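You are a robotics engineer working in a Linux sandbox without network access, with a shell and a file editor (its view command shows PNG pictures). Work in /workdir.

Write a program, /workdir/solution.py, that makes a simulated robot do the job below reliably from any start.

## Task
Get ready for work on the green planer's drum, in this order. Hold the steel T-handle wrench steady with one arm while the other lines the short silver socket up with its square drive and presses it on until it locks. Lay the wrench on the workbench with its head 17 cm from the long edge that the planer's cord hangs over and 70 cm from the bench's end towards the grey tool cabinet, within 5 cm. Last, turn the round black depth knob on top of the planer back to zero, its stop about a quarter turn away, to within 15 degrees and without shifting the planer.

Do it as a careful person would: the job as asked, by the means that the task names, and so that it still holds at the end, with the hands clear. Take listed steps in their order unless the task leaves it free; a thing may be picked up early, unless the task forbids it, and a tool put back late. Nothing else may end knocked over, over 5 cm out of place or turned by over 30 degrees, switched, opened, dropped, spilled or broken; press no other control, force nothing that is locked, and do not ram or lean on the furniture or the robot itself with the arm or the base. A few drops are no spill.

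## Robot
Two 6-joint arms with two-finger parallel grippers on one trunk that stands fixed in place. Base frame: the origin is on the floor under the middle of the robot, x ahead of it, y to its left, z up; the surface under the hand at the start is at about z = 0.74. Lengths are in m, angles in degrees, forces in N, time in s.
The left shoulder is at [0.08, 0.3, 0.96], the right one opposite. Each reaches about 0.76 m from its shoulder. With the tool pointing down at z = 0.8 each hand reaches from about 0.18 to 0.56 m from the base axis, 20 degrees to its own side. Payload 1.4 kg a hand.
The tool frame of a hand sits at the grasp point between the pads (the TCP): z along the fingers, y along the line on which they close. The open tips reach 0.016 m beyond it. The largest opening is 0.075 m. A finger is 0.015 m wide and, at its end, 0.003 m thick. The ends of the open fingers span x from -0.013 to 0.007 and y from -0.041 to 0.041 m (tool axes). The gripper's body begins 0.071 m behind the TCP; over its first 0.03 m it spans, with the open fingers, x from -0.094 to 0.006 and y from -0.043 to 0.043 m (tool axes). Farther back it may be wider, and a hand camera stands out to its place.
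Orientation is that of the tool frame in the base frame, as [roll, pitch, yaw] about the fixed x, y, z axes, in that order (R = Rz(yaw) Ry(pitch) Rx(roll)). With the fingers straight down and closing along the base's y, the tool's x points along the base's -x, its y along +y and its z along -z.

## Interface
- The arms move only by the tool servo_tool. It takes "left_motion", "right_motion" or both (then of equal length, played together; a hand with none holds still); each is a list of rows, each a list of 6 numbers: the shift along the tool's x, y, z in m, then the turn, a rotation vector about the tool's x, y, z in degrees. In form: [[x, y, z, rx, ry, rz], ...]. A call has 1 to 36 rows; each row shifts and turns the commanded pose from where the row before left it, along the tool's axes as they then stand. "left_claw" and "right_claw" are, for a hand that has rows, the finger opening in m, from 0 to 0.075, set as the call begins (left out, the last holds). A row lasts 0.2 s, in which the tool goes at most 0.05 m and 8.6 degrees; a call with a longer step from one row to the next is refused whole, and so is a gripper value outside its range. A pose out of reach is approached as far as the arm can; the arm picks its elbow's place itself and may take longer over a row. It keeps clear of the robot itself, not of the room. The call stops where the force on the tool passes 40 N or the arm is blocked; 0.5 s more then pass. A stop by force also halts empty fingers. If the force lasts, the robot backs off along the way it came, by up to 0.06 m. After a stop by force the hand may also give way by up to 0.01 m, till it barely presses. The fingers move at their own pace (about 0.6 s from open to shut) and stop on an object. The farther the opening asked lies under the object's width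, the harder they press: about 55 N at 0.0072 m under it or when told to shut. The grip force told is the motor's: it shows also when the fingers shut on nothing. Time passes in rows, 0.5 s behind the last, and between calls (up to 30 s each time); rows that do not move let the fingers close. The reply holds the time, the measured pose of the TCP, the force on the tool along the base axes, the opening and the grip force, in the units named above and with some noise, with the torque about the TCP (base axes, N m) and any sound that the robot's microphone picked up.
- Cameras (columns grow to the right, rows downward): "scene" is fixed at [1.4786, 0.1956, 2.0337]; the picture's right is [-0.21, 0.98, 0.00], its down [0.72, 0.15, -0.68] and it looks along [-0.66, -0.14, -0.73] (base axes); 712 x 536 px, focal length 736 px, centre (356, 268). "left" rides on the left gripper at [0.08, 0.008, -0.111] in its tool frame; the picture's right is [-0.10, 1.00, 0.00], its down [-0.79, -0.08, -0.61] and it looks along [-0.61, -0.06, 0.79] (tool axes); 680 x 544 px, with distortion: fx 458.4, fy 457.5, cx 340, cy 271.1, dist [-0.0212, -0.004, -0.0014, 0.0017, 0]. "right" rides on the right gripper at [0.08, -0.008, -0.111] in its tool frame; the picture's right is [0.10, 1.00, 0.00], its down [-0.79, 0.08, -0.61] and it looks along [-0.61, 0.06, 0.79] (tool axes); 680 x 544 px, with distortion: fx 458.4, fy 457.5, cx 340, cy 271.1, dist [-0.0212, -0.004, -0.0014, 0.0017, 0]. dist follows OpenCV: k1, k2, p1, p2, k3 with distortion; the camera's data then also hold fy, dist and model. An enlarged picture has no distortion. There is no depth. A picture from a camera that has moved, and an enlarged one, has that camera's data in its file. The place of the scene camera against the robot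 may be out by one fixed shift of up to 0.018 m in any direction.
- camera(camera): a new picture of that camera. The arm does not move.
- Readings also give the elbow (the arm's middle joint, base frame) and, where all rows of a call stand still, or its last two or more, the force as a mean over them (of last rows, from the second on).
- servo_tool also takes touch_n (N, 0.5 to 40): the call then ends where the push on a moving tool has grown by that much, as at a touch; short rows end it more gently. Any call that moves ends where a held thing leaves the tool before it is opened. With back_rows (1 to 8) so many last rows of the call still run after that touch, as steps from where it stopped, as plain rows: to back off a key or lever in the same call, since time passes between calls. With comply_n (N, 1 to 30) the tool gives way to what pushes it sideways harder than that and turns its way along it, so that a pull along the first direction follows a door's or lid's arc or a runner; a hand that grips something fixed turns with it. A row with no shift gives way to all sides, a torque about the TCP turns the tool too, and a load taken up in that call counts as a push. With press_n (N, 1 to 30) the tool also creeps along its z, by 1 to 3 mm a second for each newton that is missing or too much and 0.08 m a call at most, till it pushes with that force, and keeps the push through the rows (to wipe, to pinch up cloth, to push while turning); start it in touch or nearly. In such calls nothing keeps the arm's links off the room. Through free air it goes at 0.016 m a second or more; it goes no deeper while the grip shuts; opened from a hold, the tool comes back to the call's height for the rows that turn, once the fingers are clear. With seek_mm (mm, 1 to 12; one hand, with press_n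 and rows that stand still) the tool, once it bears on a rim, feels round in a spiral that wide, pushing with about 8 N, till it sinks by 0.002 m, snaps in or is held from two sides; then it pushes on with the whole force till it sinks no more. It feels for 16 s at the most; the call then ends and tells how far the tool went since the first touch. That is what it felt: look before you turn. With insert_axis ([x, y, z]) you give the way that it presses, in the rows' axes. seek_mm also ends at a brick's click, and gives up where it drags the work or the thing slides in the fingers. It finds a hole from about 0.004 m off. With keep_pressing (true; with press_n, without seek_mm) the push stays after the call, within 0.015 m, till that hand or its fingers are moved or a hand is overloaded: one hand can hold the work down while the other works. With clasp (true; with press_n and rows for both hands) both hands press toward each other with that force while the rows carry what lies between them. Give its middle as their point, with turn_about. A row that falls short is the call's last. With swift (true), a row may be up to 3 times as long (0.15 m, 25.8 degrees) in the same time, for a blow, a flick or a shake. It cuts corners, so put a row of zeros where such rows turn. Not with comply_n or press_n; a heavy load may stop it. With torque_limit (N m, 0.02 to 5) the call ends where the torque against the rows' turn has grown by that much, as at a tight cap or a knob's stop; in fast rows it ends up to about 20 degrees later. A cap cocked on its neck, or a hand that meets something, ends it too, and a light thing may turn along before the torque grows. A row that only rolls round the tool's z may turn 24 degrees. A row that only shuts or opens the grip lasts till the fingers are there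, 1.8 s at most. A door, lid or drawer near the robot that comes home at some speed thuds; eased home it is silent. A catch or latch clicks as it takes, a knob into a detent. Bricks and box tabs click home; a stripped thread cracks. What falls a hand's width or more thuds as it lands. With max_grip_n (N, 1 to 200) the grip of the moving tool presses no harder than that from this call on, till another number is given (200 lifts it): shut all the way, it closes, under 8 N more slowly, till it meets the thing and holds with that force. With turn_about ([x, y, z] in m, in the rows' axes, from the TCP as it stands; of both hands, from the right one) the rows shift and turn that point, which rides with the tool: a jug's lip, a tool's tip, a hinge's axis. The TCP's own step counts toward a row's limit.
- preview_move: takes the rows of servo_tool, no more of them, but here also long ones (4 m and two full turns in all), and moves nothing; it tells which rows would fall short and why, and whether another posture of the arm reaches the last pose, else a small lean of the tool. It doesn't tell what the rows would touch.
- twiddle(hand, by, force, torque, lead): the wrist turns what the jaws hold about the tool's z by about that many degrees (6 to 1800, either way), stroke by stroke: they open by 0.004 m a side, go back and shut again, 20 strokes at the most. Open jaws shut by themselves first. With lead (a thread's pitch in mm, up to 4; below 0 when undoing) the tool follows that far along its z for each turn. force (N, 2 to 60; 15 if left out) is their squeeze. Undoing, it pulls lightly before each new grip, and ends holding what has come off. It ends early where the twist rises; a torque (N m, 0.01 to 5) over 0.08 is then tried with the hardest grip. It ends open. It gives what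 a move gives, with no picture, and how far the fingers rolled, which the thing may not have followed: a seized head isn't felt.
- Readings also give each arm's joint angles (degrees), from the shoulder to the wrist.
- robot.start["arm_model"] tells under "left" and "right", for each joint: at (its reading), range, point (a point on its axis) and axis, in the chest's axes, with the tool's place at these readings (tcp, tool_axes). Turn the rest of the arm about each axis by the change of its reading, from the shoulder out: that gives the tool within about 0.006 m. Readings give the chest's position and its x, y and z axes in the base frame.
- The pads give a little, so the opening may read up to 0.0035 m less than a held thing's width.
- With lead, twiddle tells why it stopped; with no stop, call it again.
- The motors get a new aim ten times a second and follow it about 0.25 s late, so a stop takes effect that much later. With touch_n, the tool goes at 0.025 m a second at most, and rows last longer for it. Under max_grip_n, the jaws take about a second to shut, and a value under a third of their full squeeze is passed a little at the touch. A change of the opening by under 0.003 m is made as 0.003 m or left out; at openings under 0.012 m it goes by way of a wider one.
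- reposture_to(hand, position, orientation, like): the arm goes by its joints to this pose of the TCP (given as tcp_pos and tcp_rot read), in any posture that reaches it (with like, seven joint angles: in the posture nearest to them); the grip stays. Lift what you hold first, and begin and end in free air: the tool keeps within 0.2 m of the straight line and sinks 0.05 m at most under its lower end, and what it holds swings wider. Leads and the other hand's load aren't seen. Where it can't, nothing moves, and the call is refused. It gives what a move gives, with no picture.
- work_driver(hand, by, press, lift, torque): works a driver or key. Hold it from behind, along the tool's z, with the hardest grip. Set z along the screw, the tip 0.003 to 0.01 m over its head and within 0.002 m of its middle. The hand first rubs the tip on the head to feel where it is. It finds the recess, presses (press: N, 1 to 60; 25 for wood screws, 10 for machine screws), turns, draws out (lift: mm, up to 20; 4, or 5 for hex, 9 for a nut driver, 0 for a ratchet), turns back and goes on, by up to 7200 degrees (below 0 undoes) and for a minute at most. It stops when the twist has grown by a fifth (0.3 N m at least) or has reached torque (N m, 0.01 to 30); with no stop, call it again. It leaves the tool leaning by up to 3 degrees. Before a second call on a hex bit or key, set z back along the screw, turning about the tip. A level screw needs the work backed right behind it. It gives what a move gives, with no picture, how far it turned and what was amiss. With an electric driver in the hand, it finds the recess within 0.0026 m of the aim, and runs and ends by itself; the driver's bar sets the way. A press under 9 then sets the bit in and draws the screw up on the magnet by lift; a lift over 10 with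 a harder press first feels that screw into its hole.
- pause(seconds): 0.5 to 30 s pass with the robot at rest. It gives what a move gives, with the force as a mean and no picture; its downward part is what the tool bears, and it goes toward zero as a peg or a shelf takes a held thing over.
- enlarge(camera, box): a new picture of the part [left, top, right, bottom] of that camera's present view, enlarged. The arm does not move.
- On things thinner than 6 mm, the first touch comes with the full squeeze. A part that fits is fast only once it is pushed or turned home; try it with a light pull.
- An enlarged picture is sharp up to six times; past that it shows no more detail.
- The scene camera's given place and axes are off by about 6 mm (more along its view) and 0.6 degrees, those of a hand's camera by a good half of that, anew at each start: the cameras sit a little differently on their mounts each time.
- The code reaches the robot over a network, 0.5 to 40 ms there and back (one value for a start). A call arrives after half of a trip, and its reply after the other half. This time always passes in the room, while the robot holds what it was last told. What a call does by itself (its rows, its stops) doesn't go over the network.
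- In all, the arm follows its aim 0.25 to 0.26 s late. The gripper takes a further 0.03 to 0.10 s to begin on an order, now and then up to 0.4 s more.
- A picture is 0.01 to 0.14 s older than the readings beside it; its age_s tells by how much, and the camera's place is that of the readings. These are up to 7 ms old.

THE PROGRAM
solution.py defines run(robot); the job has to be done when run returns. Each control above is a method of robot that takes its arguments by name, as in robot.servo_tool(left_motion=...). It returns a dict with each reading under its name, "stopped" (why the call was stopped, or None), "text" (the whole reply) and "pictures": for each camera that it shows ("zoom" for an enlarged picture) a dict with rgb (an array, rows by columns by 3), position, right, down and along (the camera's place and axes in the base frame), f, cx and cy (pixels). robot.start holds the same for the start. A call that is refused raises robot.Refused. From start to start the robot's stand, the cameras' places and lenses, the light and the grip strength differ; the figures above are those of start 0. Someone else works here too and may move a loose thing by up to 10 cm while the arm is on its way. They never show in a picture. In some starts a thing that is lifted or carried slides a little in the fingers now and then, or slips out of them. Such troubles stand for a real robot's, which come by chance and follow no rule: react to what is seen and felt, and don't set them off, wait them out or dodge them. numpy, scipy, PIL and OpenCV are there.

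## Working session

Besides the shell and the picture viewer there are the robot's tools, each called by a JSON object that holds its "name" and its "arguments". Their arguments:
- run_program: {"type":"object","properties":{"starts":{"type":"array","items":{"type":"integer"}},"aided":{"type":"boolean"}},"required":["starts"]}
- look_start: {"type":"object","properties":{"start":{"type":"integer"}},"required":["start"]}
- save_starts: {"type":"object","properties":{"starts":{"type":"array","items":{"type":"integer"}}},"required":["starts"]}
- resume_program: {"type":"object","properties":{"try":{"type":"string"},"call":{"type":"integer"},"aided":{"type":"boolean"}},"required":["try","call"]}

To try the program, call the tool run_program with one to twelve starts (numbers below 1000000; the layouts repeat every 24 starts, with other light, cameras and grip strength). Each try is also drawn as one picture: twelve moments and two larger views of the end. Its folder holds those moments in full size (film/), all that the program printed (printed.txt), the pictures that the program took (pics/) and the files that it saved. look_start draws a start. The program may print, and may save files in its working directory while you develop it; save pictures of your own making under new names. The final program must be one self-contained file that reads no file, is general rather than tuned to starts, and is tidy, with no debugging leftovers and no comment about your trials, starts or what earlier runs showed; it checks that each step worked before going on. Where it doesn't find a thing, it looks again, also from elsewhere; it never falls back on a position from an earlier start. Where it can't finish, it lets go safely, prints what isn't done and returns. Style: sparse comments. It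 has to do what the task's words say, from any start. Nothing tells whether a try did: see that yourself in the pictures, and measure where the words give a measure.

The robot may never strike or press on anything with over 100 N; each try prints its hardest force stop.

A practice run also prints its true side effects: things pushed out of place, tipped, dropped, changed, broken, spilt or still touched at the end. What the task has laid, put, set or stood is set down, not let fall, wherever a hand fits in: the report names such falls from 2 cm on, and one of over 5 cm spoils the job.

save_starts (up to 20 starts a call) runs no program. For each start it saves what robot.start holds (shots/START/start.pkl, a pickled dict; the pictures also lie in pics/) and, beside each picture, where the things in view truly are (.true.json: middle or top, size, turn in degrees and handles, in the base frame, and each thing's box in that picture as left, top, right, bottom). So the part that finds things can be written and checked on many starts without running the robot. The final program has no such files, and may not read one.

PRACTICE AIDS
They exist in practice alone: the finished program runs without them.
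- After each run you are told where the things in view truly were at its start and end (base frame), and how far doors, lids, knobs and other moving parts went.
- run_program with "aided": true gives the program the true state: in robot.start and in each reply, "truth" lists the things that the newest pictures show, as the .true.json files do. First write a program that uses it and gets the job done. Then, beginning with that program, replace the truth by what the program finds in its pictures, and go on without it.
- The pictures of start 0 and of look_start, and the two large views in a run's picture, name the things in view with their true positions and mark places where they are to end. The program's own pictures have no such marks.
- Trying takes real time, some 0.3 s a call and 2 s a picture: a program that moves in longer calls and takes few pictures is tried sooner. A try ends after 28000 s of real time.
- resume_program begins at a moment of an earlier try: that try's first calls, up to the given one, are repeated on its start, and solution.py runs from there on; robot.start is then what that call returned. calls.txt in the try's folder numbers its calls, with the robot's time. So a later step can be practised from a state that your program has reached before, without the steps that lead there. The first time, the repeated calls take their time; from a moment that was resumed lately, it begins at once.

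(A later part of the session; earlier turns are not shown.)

```bash
cd /workdir && cat -n src/f_job.py | sed -n 1,330p
```

```text
     1	
     2	
     3	# ---------------------------------------------------------------- the job
     4	
     5	PAD = shift(-0.0045, 0, 0.007)
     6	WEIGHT = 4.0
     7	GOAL, QUARTER = (0.17, 0.70), 90
     8	
     9	
    10	def socket_grip(slant):
    11	    return PAD @ turn(Y, slant) @ turn(X, 180) @ shift(0, 0, -0.039)
    12	
    13	
    14	def wrench_grip(slant):
    15	    return PAD @ turn(Y, slant) @ shift(0, 0, 0.003)
    16	
    17	
    18	def fitted_grip(slant):
    19	    return PAD @ turn(Y, slant) @ turn(X, 180) @ turn(Z, -84) @ shift(0, 0, -0.027)
    20	
    21	
    22	def in_fingers(shape, grip, width):
    23	    shape.hulls += fingers(inv(grip), width)
    24	    return shape
    25	
    26	
    27	def easiest(hand, choices, poses, enough=15):
    28	    """The first choice whose poses leave the joints enough room, else the one that leaves most."""
    29	    return max(choices, key=lambda c: min(enough, *(joints_for(hand, T)[1] for T in poses(c))))
    30	
    31	
    32	def bar_pose(place, yaw, roll):
    33	    return shift(place) @ turn(Z, yaw) @ turn(X, roll)
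    34	
    35	
    36	def bar_angles(W):
    37	    yaw = heading(W[:3, 0])
    38	    return yaw, np.arctan2(-W[:3, 2] @ level(yaw + 90), W[2, 2]) / RAD % 360
    39	
    40	
    41	def bench_grid(z, pitch):
    42	    return [np.array([x, y, z]) for x in np.arange(0.2 + pitch / 2, 0.8, pitch) for y in np.arange(-0.65 + pitch / 2, 0.65, pitch)]
    43	
    44	
    45	def shown_grid(view, z, pitch):
    46	    grid = np.array(bench_grid(z, pitch))
    47	    return grid[view.holds(view.project(grid), -pitch / 2 * view.f / np.linalg.norm(grid[0] - view.T[:3, 3]))]
    48	
    49	
    50	class Job(Body):
    51	    def __init__(self, robot):
    52	        super().__init__(robot)
    53	        self.held, self.offsets = {}, [(None, np.zeros(3))]
    54	        self.edge = self.end = self.cradle = None
    55	        self.link, self.roll, self.locked, self.turned = np.eye(4), 0, False, 0
    56	
    57	    def offset(self, hand):
    58	        """What a hand's reckoning adds to a place that the scene camera gives."""
    59	        common = np.median([o for _, o in self.offsets], 0)
    60	        own = [o for h, o in self.offsets if h == hand and np.linalg.norm((o - common)[:2]) < 0.03]
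    61	        return (own[-1] if own else common) * [1, 1, 0]
    62	
    63	    def thing(self, hand):
    64	        return self.tool(hand) @ self.held[hand]
    65	
    66	    def scene(self):
    67	        return View(self.robot.camera(camera="scene")["pictures"]["scene"])
    68	
    69	    def tiles(self, hints, margin=0.18):
    70	        """Enlarged scene views around the hints, then all over the bench, without repeats."""
    71	        views = []
    72	        for p in list(hints) + bench_grid(BENCH, 0.25):
    73	            if self.views["scene"].holds(self.views["scene"].project(p)) and not any(v.holds(v.project(p), 90) for v in views):
    74	                views.append(self.look("scene", [p], margin))
    75	                yield views[-1]
    76	
    77	    def find_socket(self, hints=()):
    78	        shape = socket_shape()
    79	        if not hints:
    80	            view = self.scene()
    81	            hints = [T[:3, 3] for _, T in scan(view, shape, map(shift, shown_grid(view, BENCH, 0.15)), 0.085, 1, 2, 4, True)]
    82	        for view in self.tiles(hints):
    83	            score, T = scan(view, shape, map(shift, shown_grid(view, BENCH, 0.15)), 0.085, 1, 3, 1, True)[0]
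    84	            self.note("find socket", score, T[:3, 3])
    85	            if score > 0.36:
    86	                return T[:3, 3]
    87	        raise Trouble("the socket was not found")
    88	
    89	    def find_wrench(self, hints=()):
    90	        z = BENCH + DISH_HEIGHT
    91	        if not hints:
    92	            view = self.scene()
    93	            hints = [T[:3, 3] for _, T in scan(view, dish_shape(), map(shift, shown_grid(view, z, 0.15)), 0.085, 1, 4, 3, True)]
    94	        for view in self.tiles(hints):
    95	            poses = [bar_pose(p, yaw, 0) for p in shown_grid(view, z + 0.006, 0.2) for yaw in range(90, 270, 2)]
    96	            for bar, B in scan(view, bar_shape(), poses, 0.11, 2, 6, 3, True):
    97	                B = refine(view, bar_shape(), B, B, [0.01, 0.004, 0.002, 0.01, 0.5, 2], 6, (2, 1)).T
    98	                head, W = scan(view, wrench_shape(length=14), [B @ turn(X, a) for a in range(0, 360, 10)], 0.03, 1, 3, 1, True)[0]
    99	                self.note("find wrench", bar, head, W[:3, 3], bar_angles(W))
   100	                if bar > 0.3 and head > 0.42:
   101	                    return W
   102	        raise Trouble("the wrench was not found")
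   103	
   104	    def close_view(self, hand, points, margin):
   105	        view = self.look(hand, points, margin)
   106	        view.covers += fingers(self.tool(hand), self.width(hand))
   107	        return view
   108	
   109	    def spot(self, hand, shape, guess, reach, least, tilt=5, turns=(np.eye(4),), roll=0.01):
   110	        """Where a thing lies as the hand's camera sees it."""
   111	        view = self.close_view(hand, apply(guess, [(0, 0, 0.02)]), reach + 0.03)
   112	        depth = min(reach, 0.02) / np.linalg.norm(guess[:3, 3] - view.T[:3, 3])
   113	        fit = search(view, shape, guess, reach, [0.008] * 3 + [tilt, tilt, roll], turns, (1 - depth, 1, 1 + depth))
   114	        self.note("spot", hand, fit.score, tw(inv(guess) @ fit.T), view=view, fits=[(shape, fit.T)])
   115	        if fit.score < least:
   116	            raise Trouble("the hand's camera does not see what it is to take")
   117	        return fit.T
   118	
   119	    def take_socket(self, hand, place, azimuth, slant):
   120	        grip, shape = socket_grip(slant), socket_shape()
   121	        S = shift(place + self.offset(hand)) @ turn(Z, azimuth + 180)
   122	        self.swing(hand, S @ inv(grip) @ shift(0, 0, -0.065), claw=0.045)
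   123	        for reach, back in ((0.07, 0.012), (0.012, 0)):
   124	            S = self.spot(hand, shape, S, reach, 0.4, 1.5 if back else 4, tilts((-3, 3), (-3, 3)))
   125	            S = frame(S[:3, 3], S[:3, 2], level(azimuth + 180))
   126	            T = S @ inv(grip)
   127	            self.move(hand, *([T @ shift(0, 0, -0.045)] if back else []), T @ shift(0, 0, -back))
   128	            self.settle(hand)
   129	        self.claw(hand, 0)
   130	        self.note("socket width", self.width(hand), tw(inv(self.want[hand]) @ self.tool(hand)))
   131	        if not 0.012 < self.width(hand) < 0.017:
   132	            raise Trouble("the socket was missed")
   133	        self.offsets.append((hand, S[:3, 3] - place))
   134	        self.held[hand] = grip
   135	        self.move(hand, shift(0, 0, 0.08) @ self.want[hand])
   136	
   137	    def stand_socket(self, hand, place, azimuth):
   138	        T = shift(place) @ turn(Z, azimuth + 180) @ inv(self.held[hand])
   139	        self.swing(hand, shift(0, 0, 0.09) @ T)
   140	        self.move(hand, shift(0, 0, 0.02) @ T)
   141	        self.settle(hand)
   142	        self.lower(hand, T)
   143	        self.release(hand, 0.045)
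   144	
   145	    def take_wrench(self, W):
   146	        def tool_for(W, slant, roll, swivel=0):
   147	            return shift(W[:3, 3]) @ turn(Z, swivel) @ bar_pose(0 * Z, bar_angles(W)[0], roll) @ inv(wrench_grip(slant))
   148	
   149	        place, shape = W[:3, 3], wrench_shape()
   150	        yaw, roll = bar_angles(W)
   151	        W = bar_pose(place + self.offset("right"), yaw, np.clip(roll, 165, 195))
   152	        slant, roll = easiest("right", [(s, r) for s in (25, 35, 45) for r in (180, 172)],
   153	                              lambda c: [shift(0, 0, z) @ tool_for(W, *c) for z in (0, 0.07)])
   154	        self.swing("right", tool_for(W, slant, roll, 35) @ shift(0, 0, -0.085), claw=0.05)
   155	        for reach, back in ((0.05, 0.015), (0.012, 0)):
   156	            W = self.spot("right", shape, W, reach, 0.35, 6, tilts((-14, -7, 0, 7, 14), (0,), (-4, 0, 4)) if back else tilts((0,), (0,), (-3, 0, 3)), 4)
   157	            T = tool_for(W, slant, roll)
   158	            self.move("right", *([T @ shift(0, 0, -0.06)] if back else []), T @ shift(0, 0, -back))
   159	            self.settle("right")
   160	        self.claw("right", 0)
   161	        self.note("wrench width", slant, roll, self.width("right"), tw(inv(self.want["right"]) @ self.tool("right")))
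   162	        if not 0.018 < self.width("right") < 0.024:
   163	            raise Trouble("the wrench was missed")
   164	        self.offsets.append(("right", W[:3, 3] - place))
   165	        self.cradle = self.want["right"] @ wrench_grip(slant)
   166	        self.held["right"] = wrench_grip(slant)
   167	        self.load["right"] = (WEIGHT, PAD[:3, 3])
   168	        self.move("right", shift(0, 0, 0.07) @ self.want["right"], pace=0.7)
   169	
   170	    def carry_wrench(self, hand, place, yaw, roll):
   171	        """Keeps the sliding bar level on the way."""
   172	        W = self.want[hand] @ self.held[hand]
   173	        start, end = np.r_[W[:3, 3], bar_angles(W)], np.r_[place, yaw, roll]
   174	        end[3] = start[3] + wrap(end[3] - start[3])
   175	        lean = inv(bar_pose(start[:3], *start[3:])) @ W
   176	        steps = [(start + t * (end - start), t) for t in eased(rows_for(W, bar_pose(place, yaw, roll), 0.7))]
   177	        path = [bar_pose(s[:3], *s[3:]) @ blend(lean, np.eye(4), t) @ inv(self.held[hand]) for s, t in steps]
   178	        self.note("carry margin", min(joints_for(hand, T)[1] for T in path))
   179	        self.follow({hand: path})
   180	
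   181	    def survey(self):
   182	        """Finds the bench's end on the right, in the scene or else with the right hand's camera."""
   183	        view = self.scene()
   184	        self.end = bench_end(view, self.edge, -0.48, clear_of_arms(view, self.reply))
   185	        edge = shift(self.offset("right")) @ self.edge
   186	        for start, lean in ((-0.5, 0), (-0.68, -25)):
   187	            if self.end is None:
   188	                self.swing("right", shift(apply(edge, [0.04, -0.62, 0.14])) @ turn(X, lean) @ turn(Y, 180), claw=OPEN)
   189	                view = self.look("right", [self.tool("right")[:3, 3]], 1)
   190	                self.end = bench_end(view, edge, start, np.ones(view.rgb.shape[:2], np.uint8))
   191	                self.note("hand end", self.end, view=view)
   192	        self.note("bench", self.edge[:3, 3], heading(self.edge[:3, 0]), self.end)
   193	        if self.end is None:
   194	            raise Trouble("the bench's end was not found")
   195	
   196	    def get_socket(self):
   197	        self.edge = long_edge(self.views["scene"])[1]
   198	        place = self.find_socket()
   199	        self.swing("left", shift(-0.05, 0.12, 0.04) @ self.home["left"])
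   200	        self.take_socket("right", place, 0, 20)
   201	        station = np.r_[apply(self.edge, [0.16, 0.05, 0])[:2], BENCH] + self.offset("right")
   202	        self.stand_socket("right", station, 60)
   203	        if self.end is None:
   204	            self.survey()
   205	        self.swing("right", shift(0, 0, 0.04) @ self.home["right"])
   206	        place = self.find_socket([station - self.offset("right")])
   207	        self.offsets.append(("right", station - place))
   208	        self.take_socket("left", place, -55, 40)
   209	        self.note("offsets", np.array([o for _, o in self.offsets[1:]]).ravel())
   210	
   211	    def get_wrench(self):
   212	        self.swing("left", shift(0, 0, 0.08) @ self.home["left"])
   213	        self.take_wrench(self.find_wrench())
   214	        self.carry_wrench("right", (0.47, 0.04, 0.96), 172, 90)
   215	        self.settle("right")
   216	        self.note("trim", self.trim["right"])
   217	
   218	    def held_shape(self, hand, mouth=False):
   219	        shape = wrench_shape(held=True, length=75) if hand == "right" else socket_shape(mouth, held=True)
   220	        return in_fingers(shape, self.held[hand], self.width(hand))
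   221	
   222	    def drive(self):
   223	        """The tip of the wrench's drive, in the left arm's reckoning."""
   224	        return self.thing("right") @ self.link @ shift(0, 0, TIP)
   225	
   226	    def left_for(self, drive, v):
   227	        return drive @ untwist(np.r_[np.multiply(v[:3], MM), v[3:6]]) @ turn(Z, 90 + self.roll) @ inv(self.held["left"])
   228	
   229	    def relative(self):
   230	        v = twist(inv(self.drive()) @ self.thing("left") @ turn(Z, -90 - self.roll))
   231	        return np.r_[v[:3] / MM, v[3:]]
   232	
   233	    def peek(self):
   234	        """The right camera looks under the bar into the socket's mouth, to see how its square is turned."""
   235	        self.move("left", self.left_for(self.drive(), (0, -28, 40, 0, 0, 0)), about=self.held["left"])
   236	        W, S = self.thing("right"), self.thing("right") @ inv(self.thing("right") @ self.link) @ self.thing("left")
   237	        view = self.close_view("right", [W[:3, 3], apply(W, [0.03, 0, 0]), S[:3, 3]], 0.035)
   238	        shapes = self.held_shape("right"), self.held_shape("left", True)
   239	        wrench = search(view, shapes[0], W, 0.008, [0.003, 0.003, 0.003, 2, 4, 5], tilts((0,), (-4, 0, 4), (-6, -2, 2, 6)), (0.96, 1, 1.04))
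   240	        view.covers += [moved_hull(wrench.T, h) for h in wrench_shape(length=BAR / MM).hulls]
   241	        socket = search(view, shapes[1], S, 0.012, [0.006] * 3 + [4, 4, 8], tilts((-3, 3), (-3, 3), range(-45, 45, 15)), (0.95, 1, 1.05))
   242	        square = Shape().polygon(4, 12.97, 0)
   243	        square.hulls = []
   244	        angles = np.arange(-45, 45, 2)
   245	        votes = np.array([edge_terms(view, square, socket.T @ turn(Z, a), 6, 1, 2)[1].max(1).mean() for a in angles])
   246	        seen = socket.T @ turn(Z, angles[votes.argmax()])
   247	        socket = refine(view, shapes[1], seen, seen, [0.002] * 3 + [3, 3, 3], 9, (2, 1))
   248	        self.held["right"] = inv(self.tool("right")) @ wrench.T
   249	        relative = inv(wrench.T) @ socket.T
   250	        expected = heading((inv(W) @ S)[:3, 0])
   251	        off = wrap(heading(relative[:3, 0]), 90)
   252	        self.link = inv(wrench.T) @ self.thing("left") @ inv(relative @ turn(Z, wrap(expected - heading(relative[:3, 0]))))
   253	        self.roll = wrap(expected - 90 - off + 40, 90) - 40
   254	        self.note("peek", wrench.score, socket.score, votes.max(), np.median(votes), "off", off, "roll", self.roll, "W", tw(inv(W) @ wrench.T), "link", tw(self.link),
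   255	                  view=view, fits=[(shapes[0], wrench.T), (shapes[1], socket.T)])
   256	        if min(wrench.score, socket.score) < 0.3:
   257	            raise Trouble("the socket's mouth was not seen")
   258	        return off
   259	
   260	    def sight(self, reach):
   261	        """The left camera measures socket and drive against each other."""
   262	        W, S, before = self.thing("right") @ self.link, self.thing("left"), self.relative()
   263	        view = self.close_view("left", [W[:3, 3], apply(S, 0.04 * Z)], 0.01 + reach)
   264	        shapes = self.held_shape("right"), self.held_shape("left")
   265	        socket = search(view, shapes[1], S, 0.008, [0.004] * 3 + [3, 3, 0.01], scales=(0.97, 1, 1.03), spins=(-3, 0, 3))
   266	        view.covers += [moved_hull(socket.T, h) for h in socket_shape().hulls]
   267	        wrench = search(view, shapes[0], W, reach, [reach / 2] * 3 + [3, 3, 3], scales=1 + np.linspace(-4, 4, 5) * reach, spins=np.arange(-9, 10, 1.5))
   268	        self.held["left"] = inv(self.tool("left")) @ socket.T
   269	        self.link = inv(self.thing("right")) @ wrench.T
   270	        self.roll += self.relative()[5] - before[5]
   271	        self.note("sight", wrench.score, socket.score, "read", before.round(1), "seen", self.relative().round(1), "S", tw(inv(S) @ socket.T),
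   272	                  view=view, fits=[(shapes[0], wrench.T), (shapes[1], socket.T)])
   273	        if min(wrench.score, socket.score) < 0.3:
   274	            raise Trouble("socket and drive were not seen together")
   275	        return self.relative()
   276	
   277	    def steer(self, drive, start, *keys):
   278	        """Leads the socket through keys: rows, then its place, its turn and the force on it, in the drive's axes."""
   279	        states = [np.array(start, float)]
   280	        for rows, *key in keys:
   281	            states += list(np.linspace(states[-1], np.concatenate(key), rows + 1)[1:])
   282	        points = {"left": self.held["left"][:3, 3], "right": apply(self.held["right"], TIP * Z)}
   283	        self.follow({"left": [self.left_for(drive, v) for v in states[1:]], "right": [self.want["right"]] * (len(states) - 1)},
   284	                    {h: [(SIDE[h] * drive[:3, :3] @ v[6:], points[h]) for v in states[1:]] for h in SIDE})
   285	        self.note("steer", self.relative().round(1), self.reply["left_force"], self.reply["right_force"], self.heard)
   286	        return states[-1]
   287	
   288	    def catch(self, corner):
   289	        """Dips one corner of the drive into the tilted mouth, slides its walls against it and rights the socket."""
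   290	        side = np.r_[corner, 0]
   291	        tilt = 9 * np.cross(Z, side)
   292	        above = np.r_[4.5 * side + 5 * Z, tilt, 0, 0, 0]
   293	        for _ in range(3):
   294	            self.move("left", self.left_for(self.drive(), above), about=self.held["left"])
   295	            self.settle("left")
   296	            if np.abs(self.sight(0.008)[:3] - above[:3]).max() < 2:
   297	                break
   298	        drive, against = self.drive(), -3 * side - 3 * Z
   299	        state = self.steer(drive, above, (6, 4.5 * side - Z, tilt, -2.5 * Z), (7, -2 * Z, tilt, against),
   300	                           (2, -2 * Z, tilt + 5 * Z, against), (3, -2 * Z, tilt - 5 * Z, against), (2, -2 * Z, tilt, against))
   301	        state = self.steer(drive, state, (8, -5 * Z, -0.3 * tilt, -2 * side - 5 * Z),
   302	                           *[(2, -10 * Z, 3 * level(a), -6 * Z) for a in (0, 90, 180, 270)], (1, -10 * Z, 0 * Z, -6 * Z))
   303	        return drive, state
   304	
   305	    def press(self, drive, state):
   306	        """Presses the socket home and tries it with a light pull; tells whether it held."""
   307	        self.heard = ""
   308	        for push, wobble in ((20, 0), (24, 2), (29, 2), (34, 3)):
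   309	            keys = [(2, -15 * Z, wobble * level(a), -push * Z) for a in (0, 120, 240) if wobble]
   310	            state = self.steer(drive, state, *keys, (1 if wobble else 6, -15 * Z, 0 * Z, -push * Z))
   311	            if "snap" in self.heard:
   312	                break
   313	        state = self.steer(drive, state, (6, -15 * Z, 0 * Z, 0 * Z))
   314	        seat = self.relative()[2] * Z
   315	        state = self.steer(drive, state, (4, seat, 0 * Z, 6 * Z))
   316	        held = self.relative()[2] < seat[2] + 12 and "pop" not in self.heard
   317	        state = self.steer(drive, state, (4, seat, 0 * Z, 0 * Z))
   318	        return held and ("snap" in self.heard or self.sight(0.01)[2] < -14), state
   319	
   320	    def fit_socket(self):
   321	        self.link, self.roll = np.eye(4), -25
   322	        self.swing("left", self.left_for(self.drive(), (0, 30, 75, 0, 0, 0)))
   323	        self.move("left", self.left_for(self.drive(), (0, 30, 28, 0, 0, 0)))
   324	        self.settle("left")
   325	        self.sight(0.025)
   326	        for _ in range(3):
   327	            if abs(self.peek()) < 12:
   328	                break
   329	        self.move("left", self.left_for(self.drive(), (0, 0, 25, 0, 0, 0)), self.left_for(self.drive(), (0, 0, 13, 0, 0, 0)), about=self.held["left"])
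   330	        self.sight(0.01)
```

```bash
cd /workdir && cat -n src/f_job.py | sed -n '331,$p'; cat src/dev_log.py src/x_main.py; cat sub.py nt.sh
```

```text
   331	        self.checkpoint("aligned")
   332	        self.join()
   333	
   334	    def join(self):
   335	        corners = sorted([(1, -1), (-1, -1), (1, 1), (-1, 1)], key=lambda c: -min(10, joints_for(
   336	            "left", self.left_for(self.drive(), (0, 0, 0, -9 * c[1], 9 * c[0], 0)))[1]))
   337	        for corner in corners * 2:
   338	            drive, state = self.catch(corner)
   339	            place = self.relative()
   340	            self.note("caught", corner, place)
   341	            if place[2] < -8 and np.hypot(*place[:2]) < 11:
   342	                locked, state = self.press(drive, state)
   343	                if locked:
   344	                    self.link = inv(self.thing("right")) @ self.thing("left") @ turn(Z, -90 - self.roll) @ shift(0, 0, -SEAT)
   345	                    self.locked = True
   346	                    return
   347	            self.steer(drive, state, (4, state[:3], 0 * Z, 0 * Z), (8, 15 * Z, 0 * Z, 0 * Z))
   348	            self.sight(0.012)
   349	        raise Trouble("the socket did not go on")
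   350	
   351	    def goal(self):
   352	        return apply(self.edge, [GOAL[0], self.end + GOAL[1], 0])
   353	
   354	    def hand_over(self):
   355	        """The left hand takes the socket anew, close to the wrench's weight, and the right lets go."""
   356	        grip = fitted_grip(50)
   357	        W = self.thing("right") @ self.link
   358	        self.claw("left", 0.045)
   359	        self.held.pop("left", None)
   360	        self.move("left", W @ inv(grip) @ shift(0, 0, -0.012), about=PAD)
   361	        shape = in_fingers(fitted_shape(75), self.held["right"], self.width("right"))
   362	        W = self.spot("left", shape, W, 0.012, 0.3, 3, tilts((0,), (-4, 0, 4), (-4, 0, 4)), 3)
   363	        self.move("left", W @ inv(grip))
   364	        self.settle("left")
   365	        self.claw("left", 0)
   366	        self.note("regrip width", self.width("left"), tw(inv(self.want["left"]) @ self.tool("left")))
   367	        if not 0.018 < self.width("left") < 0.024:
   368	            raise Trouble("the socket was missed")
   369	        self.held["left"] = grip
   370	        self.load = {"left": (WEIGHT, grip[:3, 3]), "right": (0, np.zeros(3))}
   371	        self.follow({h: [self.want[h]] * 3 for h in SIDE})
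   372	        self.claw("right", 0.06)
   373	        del self.held["right"]
   374	        self.move("right", self.want["right"] @ shift(0, 0, -0.07))
   375	        self.trim["right"] = np.zeros(6)
   376	        self.swing("right", shift(0, 0, 0.06) @ self.home["right"])
   377	
   378	    def lay_wrench(self):
   379	        self.hand_over()
   380	        place = np.r_[(self.goal() + self.offset("left"))[:2], BENCH + 0.013] - 0.007 * Y
   381	        yaw = easiest("left", range(178, 160, -3), lambda a: [bar_pose(place + z * Z, a, 82) @ inv(self.held["left"]) for z in (-0.01, 0.06)], 7)
   382	        self.carry_wrench("left", place + 0.05 * Z, yaw, 82)
   383	        self.settle("left")
   384	        W = self.spot("left", in_fingers(fitted_shape(75), self.held["left"], self.width("left")), self.thing("left"), 0.012, 0, 4, tilts((-8, 0, 8)), 4)
   385	        self.note("over goal", place, yaw, self.trim["left"])
   386	        self.lower("left", bar_pose(place + 0.012 * Z, yaw, 82) @ inv(self.held["left"]))
   387	        self.release("left", 0.04)
   388	
   389	    def release(self, hand, width):
   390	        self.note("down", self.thing(hand)[:3, 3], self.want[hand][2, 3] - self.tool(hand)[2, 3])
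   391	        self.load[hand] = (0, np.zeros(3))
   392	        self.move(hand, shift(0, 0, self.tool(hand)[2, 3] - self.want[hand][2, 3] - 0.001) @ self.want[hand])
   393	        self.claw(hand, width)
   394	        del self.held[hand]
   395	        self.move(hand, shift(0, 0, 0.03) @ self.want[hand] @ shift(0, 0, -0.06))
   396	        self.trim[hand] = np.zeros(6)
   397	
   398	    def find_dial(self, hint=None):
   399	        """The knob's top in the scene, with x at its zero."""
   400	        if hint is None:
   401	            xs, ys = np.arange(0.2, 0.9, 0.005), np.arange(-0.7, 0.7, 0.005)
   402	            green = green_parts(self.scene(), shift(0, 0, BENCH + 0.07), xs, ys)
   403	            i, j = np.unravel_index(cv2.GaussianBlur(green.astype(np.float32), (0, 0), 14).argmax(), green.shape)
   404	            hint = self.find_dial_near(np.array([xs[i], ys[j], BENCH + KNOB_HEIGHT]), 0.24)[:3, 3]
   405	        return self.find_dial_near(hint, 0.02)
   406	
   407	    def find_dial_near(self, place, reach):
   408	        view = self.look("scene", [place], min(reach + 0.03, 0.2))
   409	        score, dial = read_dial(view, shift(place), reach)
   410	        self.note("dial", score, dial[:3, 3], heading(dial[:3, 0]), view=view, fits=[(knob_shape(), dial)])
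   411	        if score < 1.7:
   412	            raise Trouble("the depth knob's dial was not seen")
   413	        return dial
   414	
   415	    def turn_knob(self, place, angle):
   416	        """Turns the knob clockwise in strokes, with a grip light enough to slip at its stop."""
   417	        def tool_for(azimuth, slant):
   418	            return shift(place) @ turn(Z, azimuth) @ turn(Y, 180 - slant) @ inv(PAD)
   419	
   420	        strokes = int(angle / 52) + 1
   421	        arc = angle / strokes
   422	        first, slant = easiest("left", [(a, s) for s in (25, 32, 40) for a in (25, 15, 35)],
   423	                               lambda c: [shift(0, 0, z) @ tool_for(c[0] - a, c[1]) for a in (0, arc) for z in (-0.01, 0.06)])
   424	        self.note("knob grip", first, slant, arc)
   425	        self.swing("left", shift(0, 0, 0.07) @ tool_for(first, slant), claw=0.064)
   426	        for stroke in range(strokes):
   427	            for reach, height in ((0.05, 0.022), (0.012, -0.006))[stroke > 0:]:
   428	                place = self.spot("left", knob_shape(), shift(place), reach, 0.3, 3, tilts((-3, 3), (-3, 3)))[:3, 3]
   429	                self.move("left", shift(0, 0, height) @ tool_for(first, slant))
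   430	                self.settle("left")
   431	            self.claw("left", 0, 9)
   432	            self.note("knob width", self.width("left"), tw(inv(self.want["left"]) @ self.tool("left")))
   433	            if not 0.042 < self.width("left") < 0.051:
   434	                raise Trouble("the knob was missed")
   435	            self.follow({"left": [shift(0, 0, -0.006) @ tool_for(first - t * arc, slant) for t in eased(int(5 + arc / 3))]})
   436	            self.note("turned", tw(inv(self.want["left"]) @ self.tool("left")), self.reply["left_force"], self.reply["left_ft_torque"], self.heard)
   437	            self.claw("left", 0.064)
   438	            self.move("left", shift(0, 0, 0.028) @ self.want["left"])
   439	            if stroke + 1 < strokes:
   440	                self.follow({"left": [shift(0, 0, 0.022) @ tool_for(first - (1 - t) * arc, slant) for t in eased(int(5 + arc / 5))]})
   441	        self.move("left", shift(0, 0, 0.06) @ self.want["left"])
   442	        self.park("left")
   443	
   444	    def park(self, hand):
   445	        self.trim[hand] = np.zeros(6)
   446	        self.swing(hand, shift(-0.03, 0, 0.06) @ self.home[hand])
   447	
   448	    def zero_knob(self):
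   449	        """Turns until the dial no longer follows the hand: then the knob is at its stop."""
   450	        dial = self.find_dial()
   451	        for _ in range(6):
   452	            self.turn_knob(dial[:3, 3] + self.offset("left"), max(QUARTER + 6 - self.turned, 18))
   453	            before, dial = dial, self.find_dial(dial[:3, 3])
   454	            step = wrap(heading(before[:3, 0]) - heading(dial[:3, 0]))
   455	            self.turned += step
   456	            if abs(step) < 5 and self.turned > QUARTER / 2:
   457	                return
   458	        raise Trouble("the knob did not come to its stop")


import pickle
np.set_printoptions(precision=3, suppress=True, linewidth=190)


def tw(T):
    return (twist(T) * [1e3, 1e3, 1e3, 1, 1, 1]).round(1)


class Logged:
    """Development wrapper: records every call."""
    def __init__(self, robot):
        self.r, self.Refused, self.start = robot, robot.Refused, robot.start
        self.log = [("start", {}, self.slim(robot.start))]
        self.truth = {}
        self.keep(robot.start)

    def keep(self, out):
        for t in out.get("truth") or []:
            self.truth[t["name"]] = t

    def slim(self, out):
        o = dict(out)
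        o["pictures"] = {k: {a: b for a, b in p.items() if a != "rgb"} for k, p in out.get("pictures", {}).items()}
        return o

    def __getattr__(self, name):
        def call(**kw):
            out = getattr(self.r, name)(**kw)
            self.keep(out)
            self.log.append((name, kw, self.slim(out)))
            return out
        return call


NOTES, BASE, FITS = [], [0], []


def fmt(x):
    if isinstance(x, (float, np.floating)):
        return "%.4g" % x if abs(x) < 0.1 else "%.2f" % x
    if isinstance(x, tuple):
        return "(" + " ".join(map(fmt, x)) + ")"
    return str(x)


def note(self, *what, view=None, fits=()):
    n = len(self.robot.log) - 1 + BASE[0]
    NOTES.append("%3d %5.1f " % (n, self.reply["time_s"]) + " ".join(map(fmt, what)))
    if view is not None:
        im = view.rgb.copy()
        for k, (shape, T) in enumerate(fits):
            for p in view.outline(shape, T, 7)[1]:
                cv2.circle(im, tuple((p * 8).round().clip(-1e6, 1e6).astype(int).tolist()), 8, [(255, 0, 0), (0, 255, 0), (0, 100, 255)][k % 3], -1, cv2.LINE_AA, 3)
        cv2.putText(im, "%d %s" % (n, what[0]), (4, 22), 0, 0.8, (255, 0, 255), 2)
        cv2.imwrite("fit_%03d_%d.jpg" % (n, len(NOTES)), im[..., ::-1])
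        FITS.append((n, what[0], view.T, [T for _, T in fits], view.covers))


def checkpoint(self, name):
    state = {k: v for k, v in self.__dict__.items() if k != "robot"}
    for v in state["views"].values():
        v.blurred, v.maps = {}, {}
    state["call"] = len(self.robot.log) - 1 + BASE[0]
    state["views"] = {k: dict(v.__dict__, tones=None) for k, v in state["views"].items()}
    pickle.dump(state, open("state_%s.pkl" % name, "wb"))
    self.note("CHECKPOINT", name)


def save(job):
    pickle.dump(job.robot.log, open("log.pkl", "wb"))
    pickle.dump(FITS, open("fits.pkl", "wb"))
    open("notes.txt", "w").write("\n".join(NOTES) + "\n")


def probe(self):
    keep = dict(self.held), self.link, self.roll
    try:
        self.sight(0.01)
    except Trouble:
        pass
    self.held, self.link, self.roll = keep


Job.note, Job.checkpoint, Job.probe = note, checkpoint, probe


def resumed(robot, run, name):
    state = pickle.load(open("/workdir/runs/%s/state_%s.pkl" % (run, name), "rb"))
    BASE[0] = state.pop("call", 0)
    job = Job.__new__(Job)
    job.__dict__.update(state)
    job.robot = Logged(robot)
    for k, d in state["views"].items():
        job.views[k] = View(dict(f=d["f"], cx=d["centre"][0] + .5, cy=d["centre"][1] + .5, position=d["T"][:3, 3], along=d["T"][:3, 2], right=d["T"][:3, 0], rgb=d["rgb"]))
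    return job


def run(robot):
    job = Job(Logged(robot))
    try:
        for name, step in (("socket", job.get_socket), ("wrench", job.get_wrench), ("fitted", job.fit_socket), ("laid", job.lay_wrench), ("parked", lambda: job.park("left")), ("knob", job.zero_knob)):
            step()
            job.checkpoint(name)
    except Trouble as e:
        print("TROUBLE", name, e)
        job.note("TROUBLE", e)
        job.checkpoint("trouble")
        robot.pause(seconds=1)
        job.scene()
    finally:
        save(job)
def sub(f,a,b):
    f='/workdir/src/'+f+'.py'; s=open(f).read(); assert s.count(a)==1,(f,s.count(a),a); open(f,'w').write(s.replace(a,b))
def cut(f,a,b,new):
    f='/workdir/src/'+f+'.py'; s=open(f).read(); i=s.index(a); j=s.index(b,i+1) if b else len(s); open(f,'w').write(s[:i]+new+s[j:])
cat /workdir/runs/$1/notes.txt | sed -e 's/ S \[.*//' -e 's/ read .* seen/ seen/' -e 's/  */ /g' -e 's/\[ /[/g' | tail -n +${2:-1} | cut -c1-170
```

View /workdir/start0/pics/000_scene.png

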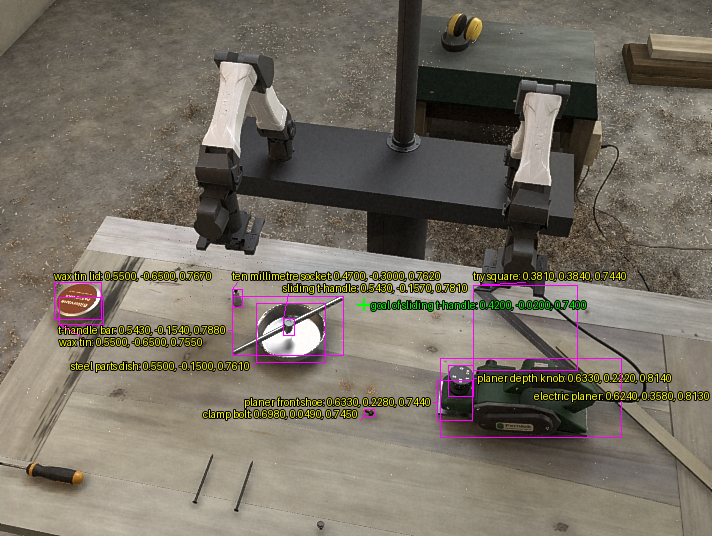

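```bash
cd /workdir && cat dev.py u1.py; ls runs; ls runs/* | tail -30; nproc
```

```text
import json,pickle,sys,time,glob,os
from PIL import Image
for f in ('a_geom','b_body','c_vision','d_shapes','e_bench'):
    if os.path.exists(f'/workdir/src/{f}.py'): exec(open(f'/workdir/src/{f}.py').read())
np.set_printoptions(precision=2,suppress=True,linewidth=170)
def pic(path):
    p=json.load(open(path[:-4]+'.json')); p={k:(np.array(v) if isinstance(v,list) else v) for k,v in p.items()}
    p['rgb']=np.array(Image.open(path).convert('RGB')); return p
def draw(view,items,scale=1,crop=None,text=''):
    im=cv2.resize(view.rgb,None,fx=scale,fy=scale,interpolation=cv2.INTER_CUBIC)
    for k,(shape,T) in enumerate(items):
        _,px,n=view.outline(shape,T,7/scale)
        for p in px: cv2.circle(im,tuple((((p+.5)*scale-.5)*8).round().clip(-1e6,1e6).astype(int).tolist()),7,[(255,0,0),(0,255,0),(0,100,255),(255,0,255)][k%4],-1,cv2.LINE_AA,3)
    if crop: im=im[int(crop[1]*scale):int(crop[3]*scale),int(crop[0]*scale):int(crop[2]*scale)].copy()
    cv2.putText(im,text,(4,18),0,0.6,(255,0,255),2)
    return im
def sheet(ims,cols,out='view/a.png',width=1800):
    h=max(i.shape[0] for i in ims); w=max(i.shape[1] for i in ims); rows=-(-len(ims)//cols)
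    W=np.zeros((h*rows,w*cols,3),np.uint8)
    for k,i in enumerate(ims): W[k//cols*h:k//cols*h+i.shape[0],k%cols*w:k%cols*w+i.shape[1]]=i
    if W.shape[1]>width: W=cv2.resize(W,None,fx=width/W.shape[1],fy=width/W.shape[1],interpolation=cv2.INTER_AREA)
    Image.fromarray(W).save(out)
def tw(T): return (twist(T)*[1e3,1e3,1e3,1,1,1]).round(2)
def pictures_of(run):
    """(file, log index, reply with latest readings and truth) for each picture taken"""
    log=pickle.load(open(f'runs/{run}/log.pkl','rb'))
    files=sorted((f for f in glob.glob(f'runs/{run}/pics/*.png') if not os.path.basename(f).startswith('000')),key=lambda f:int(os.path.basename(f).split('_')[0]))
    out=[];state={};truth={}
    for i,(n,kw,o) in enumerate(log):
        if 'left_tcp_pos' in o: state=o
        truth=dict(truth,**{t['name']:t for t in o.get('truth') or []})
        if n in('camera','enlarge'): out.append([None,i,kw['camera'],state,truth])
    files=files[len(files)-len(out):]
    for o,f in zip(out,files): o[0]=f
    return out
def fits_of(run):
    """call, name, View, poses for each noted fit"""
    out=[]; P={i:f for f,i,c,st,tr in pictures_of(run)}; F=pickle.load(open(f'runs/{run}/fits.pkl','rb'))
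    base=F[0][0]-min(P,key=lambda i:np.abs(View(pic(P[i])).T-F[0][2]).sum()) if F else 0
    for n,name,T,poses,covers in F:
        v=View(pic(P[n-base])); v.T=T; v.covers=covers; out.append((n,name,v,poses))
    return out
exec(open('dev.py').read()); exec(open('src/f_job.py').read())
from multiprocessing import Pool
def one(r):
    out=[]; rng=np.random.default_rng(len(r)+int(r[9:]))
    s=pickle.load(open(f'runs/{r}/state_fitted.pkl','rb'))
    mk=lambda L:in_fingers(wrench_shape(held=True,length=L),s['held']['right'],.0208)
    long,short=mk(75),mk(20)
    F=[f for f in fits_of(r) if f[1]=='sight']
    for n,name,v,(W,S) in F:
        if (inv(W)@S)[1,3]>.02 or (inv(W)@S)[2,3]>.06: continue
        G=W@untwist(np.r_[rng.uniform(-1,1,3)*[.014,.006,.010],rng.normal(0,2.5,3)])
        reach=.02
        a=search(v,short,G,reach,[.005]*3+[3,3,3],scales=(.96,1,1.04),spins=np.arange(-8,9,2))
        b=polish(v,long,a.T,G,[.004]*3+[4,4,4])
        B=W@shift(.016,0,0); c=refine(v,short,B,B,[.002]*3+[2,2,2],12,(2,1))
        d=refine(v,short,b.T,b.T,[1e-4]*3+[.1]*3,12,(1,))
        out.append(np.r_[int(r[:3]),int(r[9:]),n,a.score,b.score,d.score,c.score,tw(inv(W@shift(0,0,TIP))@b.T@shift(0,0,TIP))])
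    return out
runs=[r.split('/')[1] for r in sorted(glob.glob('runs/02[3678]_*/state_fitted.pkl'))]
with Pool(4) as p: R=np.array(sum(p.map(one,runs),[]))
print(len(R)); print('pct',np.percentile(R[:,3:7],[0,5,50,100],axis=0)); print('sd',R[:,7:].std(0),'mean',R[:,7:].mean(0))
print(R[np.abs(R[:,7:10]).max(1)>2.5])
002_start1
004_start0
005_start0
006_start0
007_start0
008_start0
009_start0
010_start0
011_start0
012_start0
013_start0
014_start1
014_start2
017_start10
017_start12
017_start15
017_start17
017_start24
017_start3
017_start4
017_start5
017_start6
017_start7
017_start8
017_start9
018_start3
018_start4
019_start4
019_start5
020_start5
021_start5
022_start5
023_start24
023_start25
023_start26
023_start27
023_start28
023_start29
023_start30
023_start31
024_start16
024_start17
024_start36
024_start40
024_start44
024_start58
025_start16
025_start17
025_start36
025_start40
026_start15
026_start17
026_start24
026_start28
026_start36
026_start40
027_start24
027_start28
027_start32
027_start33
027_start34
027_start40
028_start32
028_start35
028_start37
028_start38
028_start39
028_start41
028_start42
028_start43
fit_005_2.jpg
fit_007_3.jpg
fit_023_8.jpg
fit_025_9.jpg
fit_033_14.jpg
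fit_035_15.jpg
fit_045_20.jpg
fit_047_21.jpg
fit_049_22.jpg
fit_052_24.jpg
fit_054_25.jpg
fit_056_26.jpg
fit_060_31.jpg
fit_063_32.jpg
fit_065_33.jpg
fit_067_34.jpg
fit_071_39.jpg
fit_073_40.jpg
fit_077_41.jpg
fit_088_53.jpg
fits.pkl
log.pkl
notes.txt
pics
printed.txt
solution.py
state_aligned.pkl
state_socket.pkl
state_trouble.pkl
state_wrench.pkl
2
```

```bash
cd /workdir && grep -n "def fit_socket" -A14 runs/027_start24/solution.py; grep -n "def peek" -A12 runs/027_start24/solution.py; sh nt.sh 027_start24
```

```text
1037:    def fit_socket(self):
1038-        self.link, self.roll = np.eye(4), -25
1039-        self.swing("left", self.left_for(self.drive(), (0, 0, 75, 0, 0, 0)))
1040-        self.move("left", self.left_for(self.drive(), (0, 0, 40, 0, 0, 0)))
1041-        self.settle("left")
1042-        self.sight(0.025)
1043-        for _ in range(3):
1044-            if abs(self.peek()) < 12:
1045-                break
1046-        self.move("left", self.left_for(self.drive(), (0, 0, 25, 0, 0, 0)), self.left_for(self.drive(), (0, 0, 13, 0, 0, 0)), about=self.held["left"])
1047-        self.sight(0.01)
1048-        self.checkpoint("aligned")
1049-        self.join()
1050-
1051-    def join(self):
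951:    def peek(self):
952-        """The right camera looks under the bar into the socket's mouth, to see how its square is turned."""
953-        self.move("left", self.left_for(self.drive(), (0, -28, 40, 0, 0, 0)), about=self.held["left"])
954-        W, S = self.thing("right"), self.thing("right") @ inv(self.thing("right") @ self.link) @ self.thing("left")
955-        view = self.close_view("right", [W[:3, 3], apply(W, [0.03, 0, 0]), S[:3, 3]], 0.035)
956-        shapes = self.held_shape("right"), self.held_shape("left", True)
957-        wrench = search(view, shapes[0], W, 0.008, [0.003, 0.003, 0.003, 2, 4, 5], tilts((0,), (-4, 0, 4), (-6, -2, 2, 6)), (0.96, 1, 1.04))
958-        view.covers += [moved_hull(wrench.T, h) for h in wrench_shape(length=BAR / MM).hulls]
959-        socket = search(view, shapes[1], S, 0.012, [0.006] * 3 + [4, 4, 8], tilts((-3, 3), (-3, 3), range(-45, 45, 15)), (0.95, 1, 1.05))
960-        square = Shape().polygon(4, 12.97, 0)
961-        square.hulls = []
962-        angles = np.arange(-45, 45, 2)
963-        votes = np.array([edge_terms(view, square, socket.T @ turn(Z, a), 6, 1, 2)[1].max(1).mean() for a in angles])
 2 0.0 find socket 0.54 [0.495 -0.289 0.74 ]
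 5 6.2 spot right 0.59 [18.6 8.6 4. -0.5 2.5 0. ]
 7 9.6 spot right 0.56 [1.9 2.8 -0.2 -0.1 0.3 -0. ]
 9 13.6 socket width 0.0144 [-0.9 -0.1 0.6 0. -0.3 -0. ]
 14 26.3 down [0.417 0.047 0.745] -0.007261
 18 32.0 bench [0.279 0.005 0.74 ] 1.00 -0.70
 20 36.2 find socket 0.50 [0.44 0.037 0.74 ]
 22 40.7 spot left 0.46 [-8.8 9.3 9. 0.4 -0.5 0. ]
 24 44.1 spot left 0.48 [0.9 1.4 -1.6 0.1 -1.8 0. ]
 26 48.2 socket width 0.0147 [0.1 -0.4 0.1 -0.2 0.3 -0.1]
 27 50.5 offsets [-0.02 -0.011 0.004 -0.022 0.009 0. -0.025 -0.013 0.007]
 27 50.5 CHECKPOINT socket
 30 54.8 find wrench 0.46 0.43 [0.565 -0.149 0.788] (135.84 200.00)
 32 60.0 spot right 0.53 [-11.8 -2.2 -5.9 -3.7 -0.1 2.6]
 34 64.9 spot right 0.50 [-2.1 -4. 3.9 0.2 -1. 0.5]
 36 69.1 wrench width 25 180 0.0208 [0.2 -0. -0.4 -0.1 0. -0. ]
 37 71.6 carry margin 17.01
 39 80.5 trim [-0.004 0.338 0.033 -1.5 -0.147 -0.019]
 39 80.5 CHECKPOINT wrench
 44 91.4 sight 0.52 0.58 seen [4.6 13.3 42.4 -5.8 2.5 -0.6]
 46 94.1 peek 0.55 0.74 0.96 0.47 off 0.53 roll -25.23 W [0.5 -0.2 -0.1 -0.5 -1.5 0.1] link [-8. -10.9 2.1 4.8 1.3 -1.1]
 48 97.8 sight 0.57 0.53 seen [-1.7 -0.9 16.5 1.5 -0.3 -0.3]
 48 97.8 CHECKPOINT aligned
 50 100.9 sight 0.57 0.60 seen [-2.9 5.4 14.1 7.3 -7.5 -0. ]
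 52 103.6 sight 0.58 0.59 seen [-6.7 -3.9 5.7 8.6 -9.2 -1. ]
 54 105.9 sight 0.58 0.58 seen [-5.9 -8.3 4. 9.1 -8.3 -0.3]
 55 111.7 steer [4.8 6.6 -1.8 6.9 -8.6 -0.9] [-3.9, 0.4, -3.6] [0.2, -1.1, -3.3] 
 56 116.0 steer [0.6 5.5 -12.6 0.1 0.3 -0.9] [5.1, 6.5, -0.7] [-1.2, -4.9, -3.1] 
 56 116.0 caught (-1 -1) [0.606 5.461 -12.608 0.122 0.311 -0.906]
 57 118.2 steer [-1.1 5.6 -20.7 -0.3 0.2 -1.5] [1.8, 16.3, -1.3] [-4.6, -17.6, -1.9] snap
 58 120.3 steer [0.9 4.1 -11.4 -0.4 1.4 -1.4] [-7.4, -0.2, -1.0] [-0.3, 0.4, -2.6] snap
 59 122.0 steer [1.9 4. -4.5 -0.5 2. -1.5] [1.8, -4.5, 1.2] [2.0, 6.0, -4.0] snap
 60 123.8 steer [-0. 4.5 -10.7 -0.4 0.9 -1.3] [2.8, 0.1, -0.7] [-0.9, -0.6, -4.7] snap
 60 123.8 CHECKPOINT fitted
 63 128.6 spot left 0.53 [-4.1 -3. -0.9 -2.8 0.4 -1.4]
 67 136.8 regrip width 0.0205 [-0.1 0.9 1.6 -0.1 0. 0.2]
 71 148.4 carry margin 9.73
 76 157.5 spot left 0.50 [-1.3 0.7 1.3 0.1 0.1 0.3]
 76 157.5 over goal [0.425 -0.014 0.753] 172 [-0.015 -0.032 0.028 0.125 1.326 0.078]
 80 165.6 down [0.423 -0.015 0.755] -0.004162
 83 171.2 CHECKPOINT laid
 84 176.1 CHECKPOINT parked
 86 176.1 find dial 2.36 [0.65 0.224 0.836] -176.00
 87 176.1 dial 2.31 94.00 90.50
 87 176.1 knob grip 25 32 52.00
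 89 180.0 spot left 0.46 [12.9 5. 4.8 -1.2 -3.4 0. ]
 91 182.6 spot left 0.53 [-3.5 2.5 -0.3 -1.5 -2.2 -0. ]
 94 189.4 knob width 0.0493 [-4.1 -1. -5.1 0.1 -0.4 -0.2]
 95 194.7 turned [-3.2 1.4 -5.8 -0.5 -0.1 -0.2] [-2.0, -0.7, 0.1] [0.08, 0.0, 0.04] snappopclick
 99 202.3 spot left 0.50 [-0.2 -2.2 0.9 -1.6 -2.3 0. ]
103 211.1 knob width 0.0499 [-3.3 0.6 -3.2 -0.2 -0.2 -0. ]
104 216.4 turned [-2.7 2.5 -3.6 -0.4 -0.2 -0.6] [-15.2, 1.2, 0.3] [0.11, -0.09, 0.13] snappopclickclick
109 227.4 dial 2.32 0 90.50
109 227.4 CHECKPOINT knob
```

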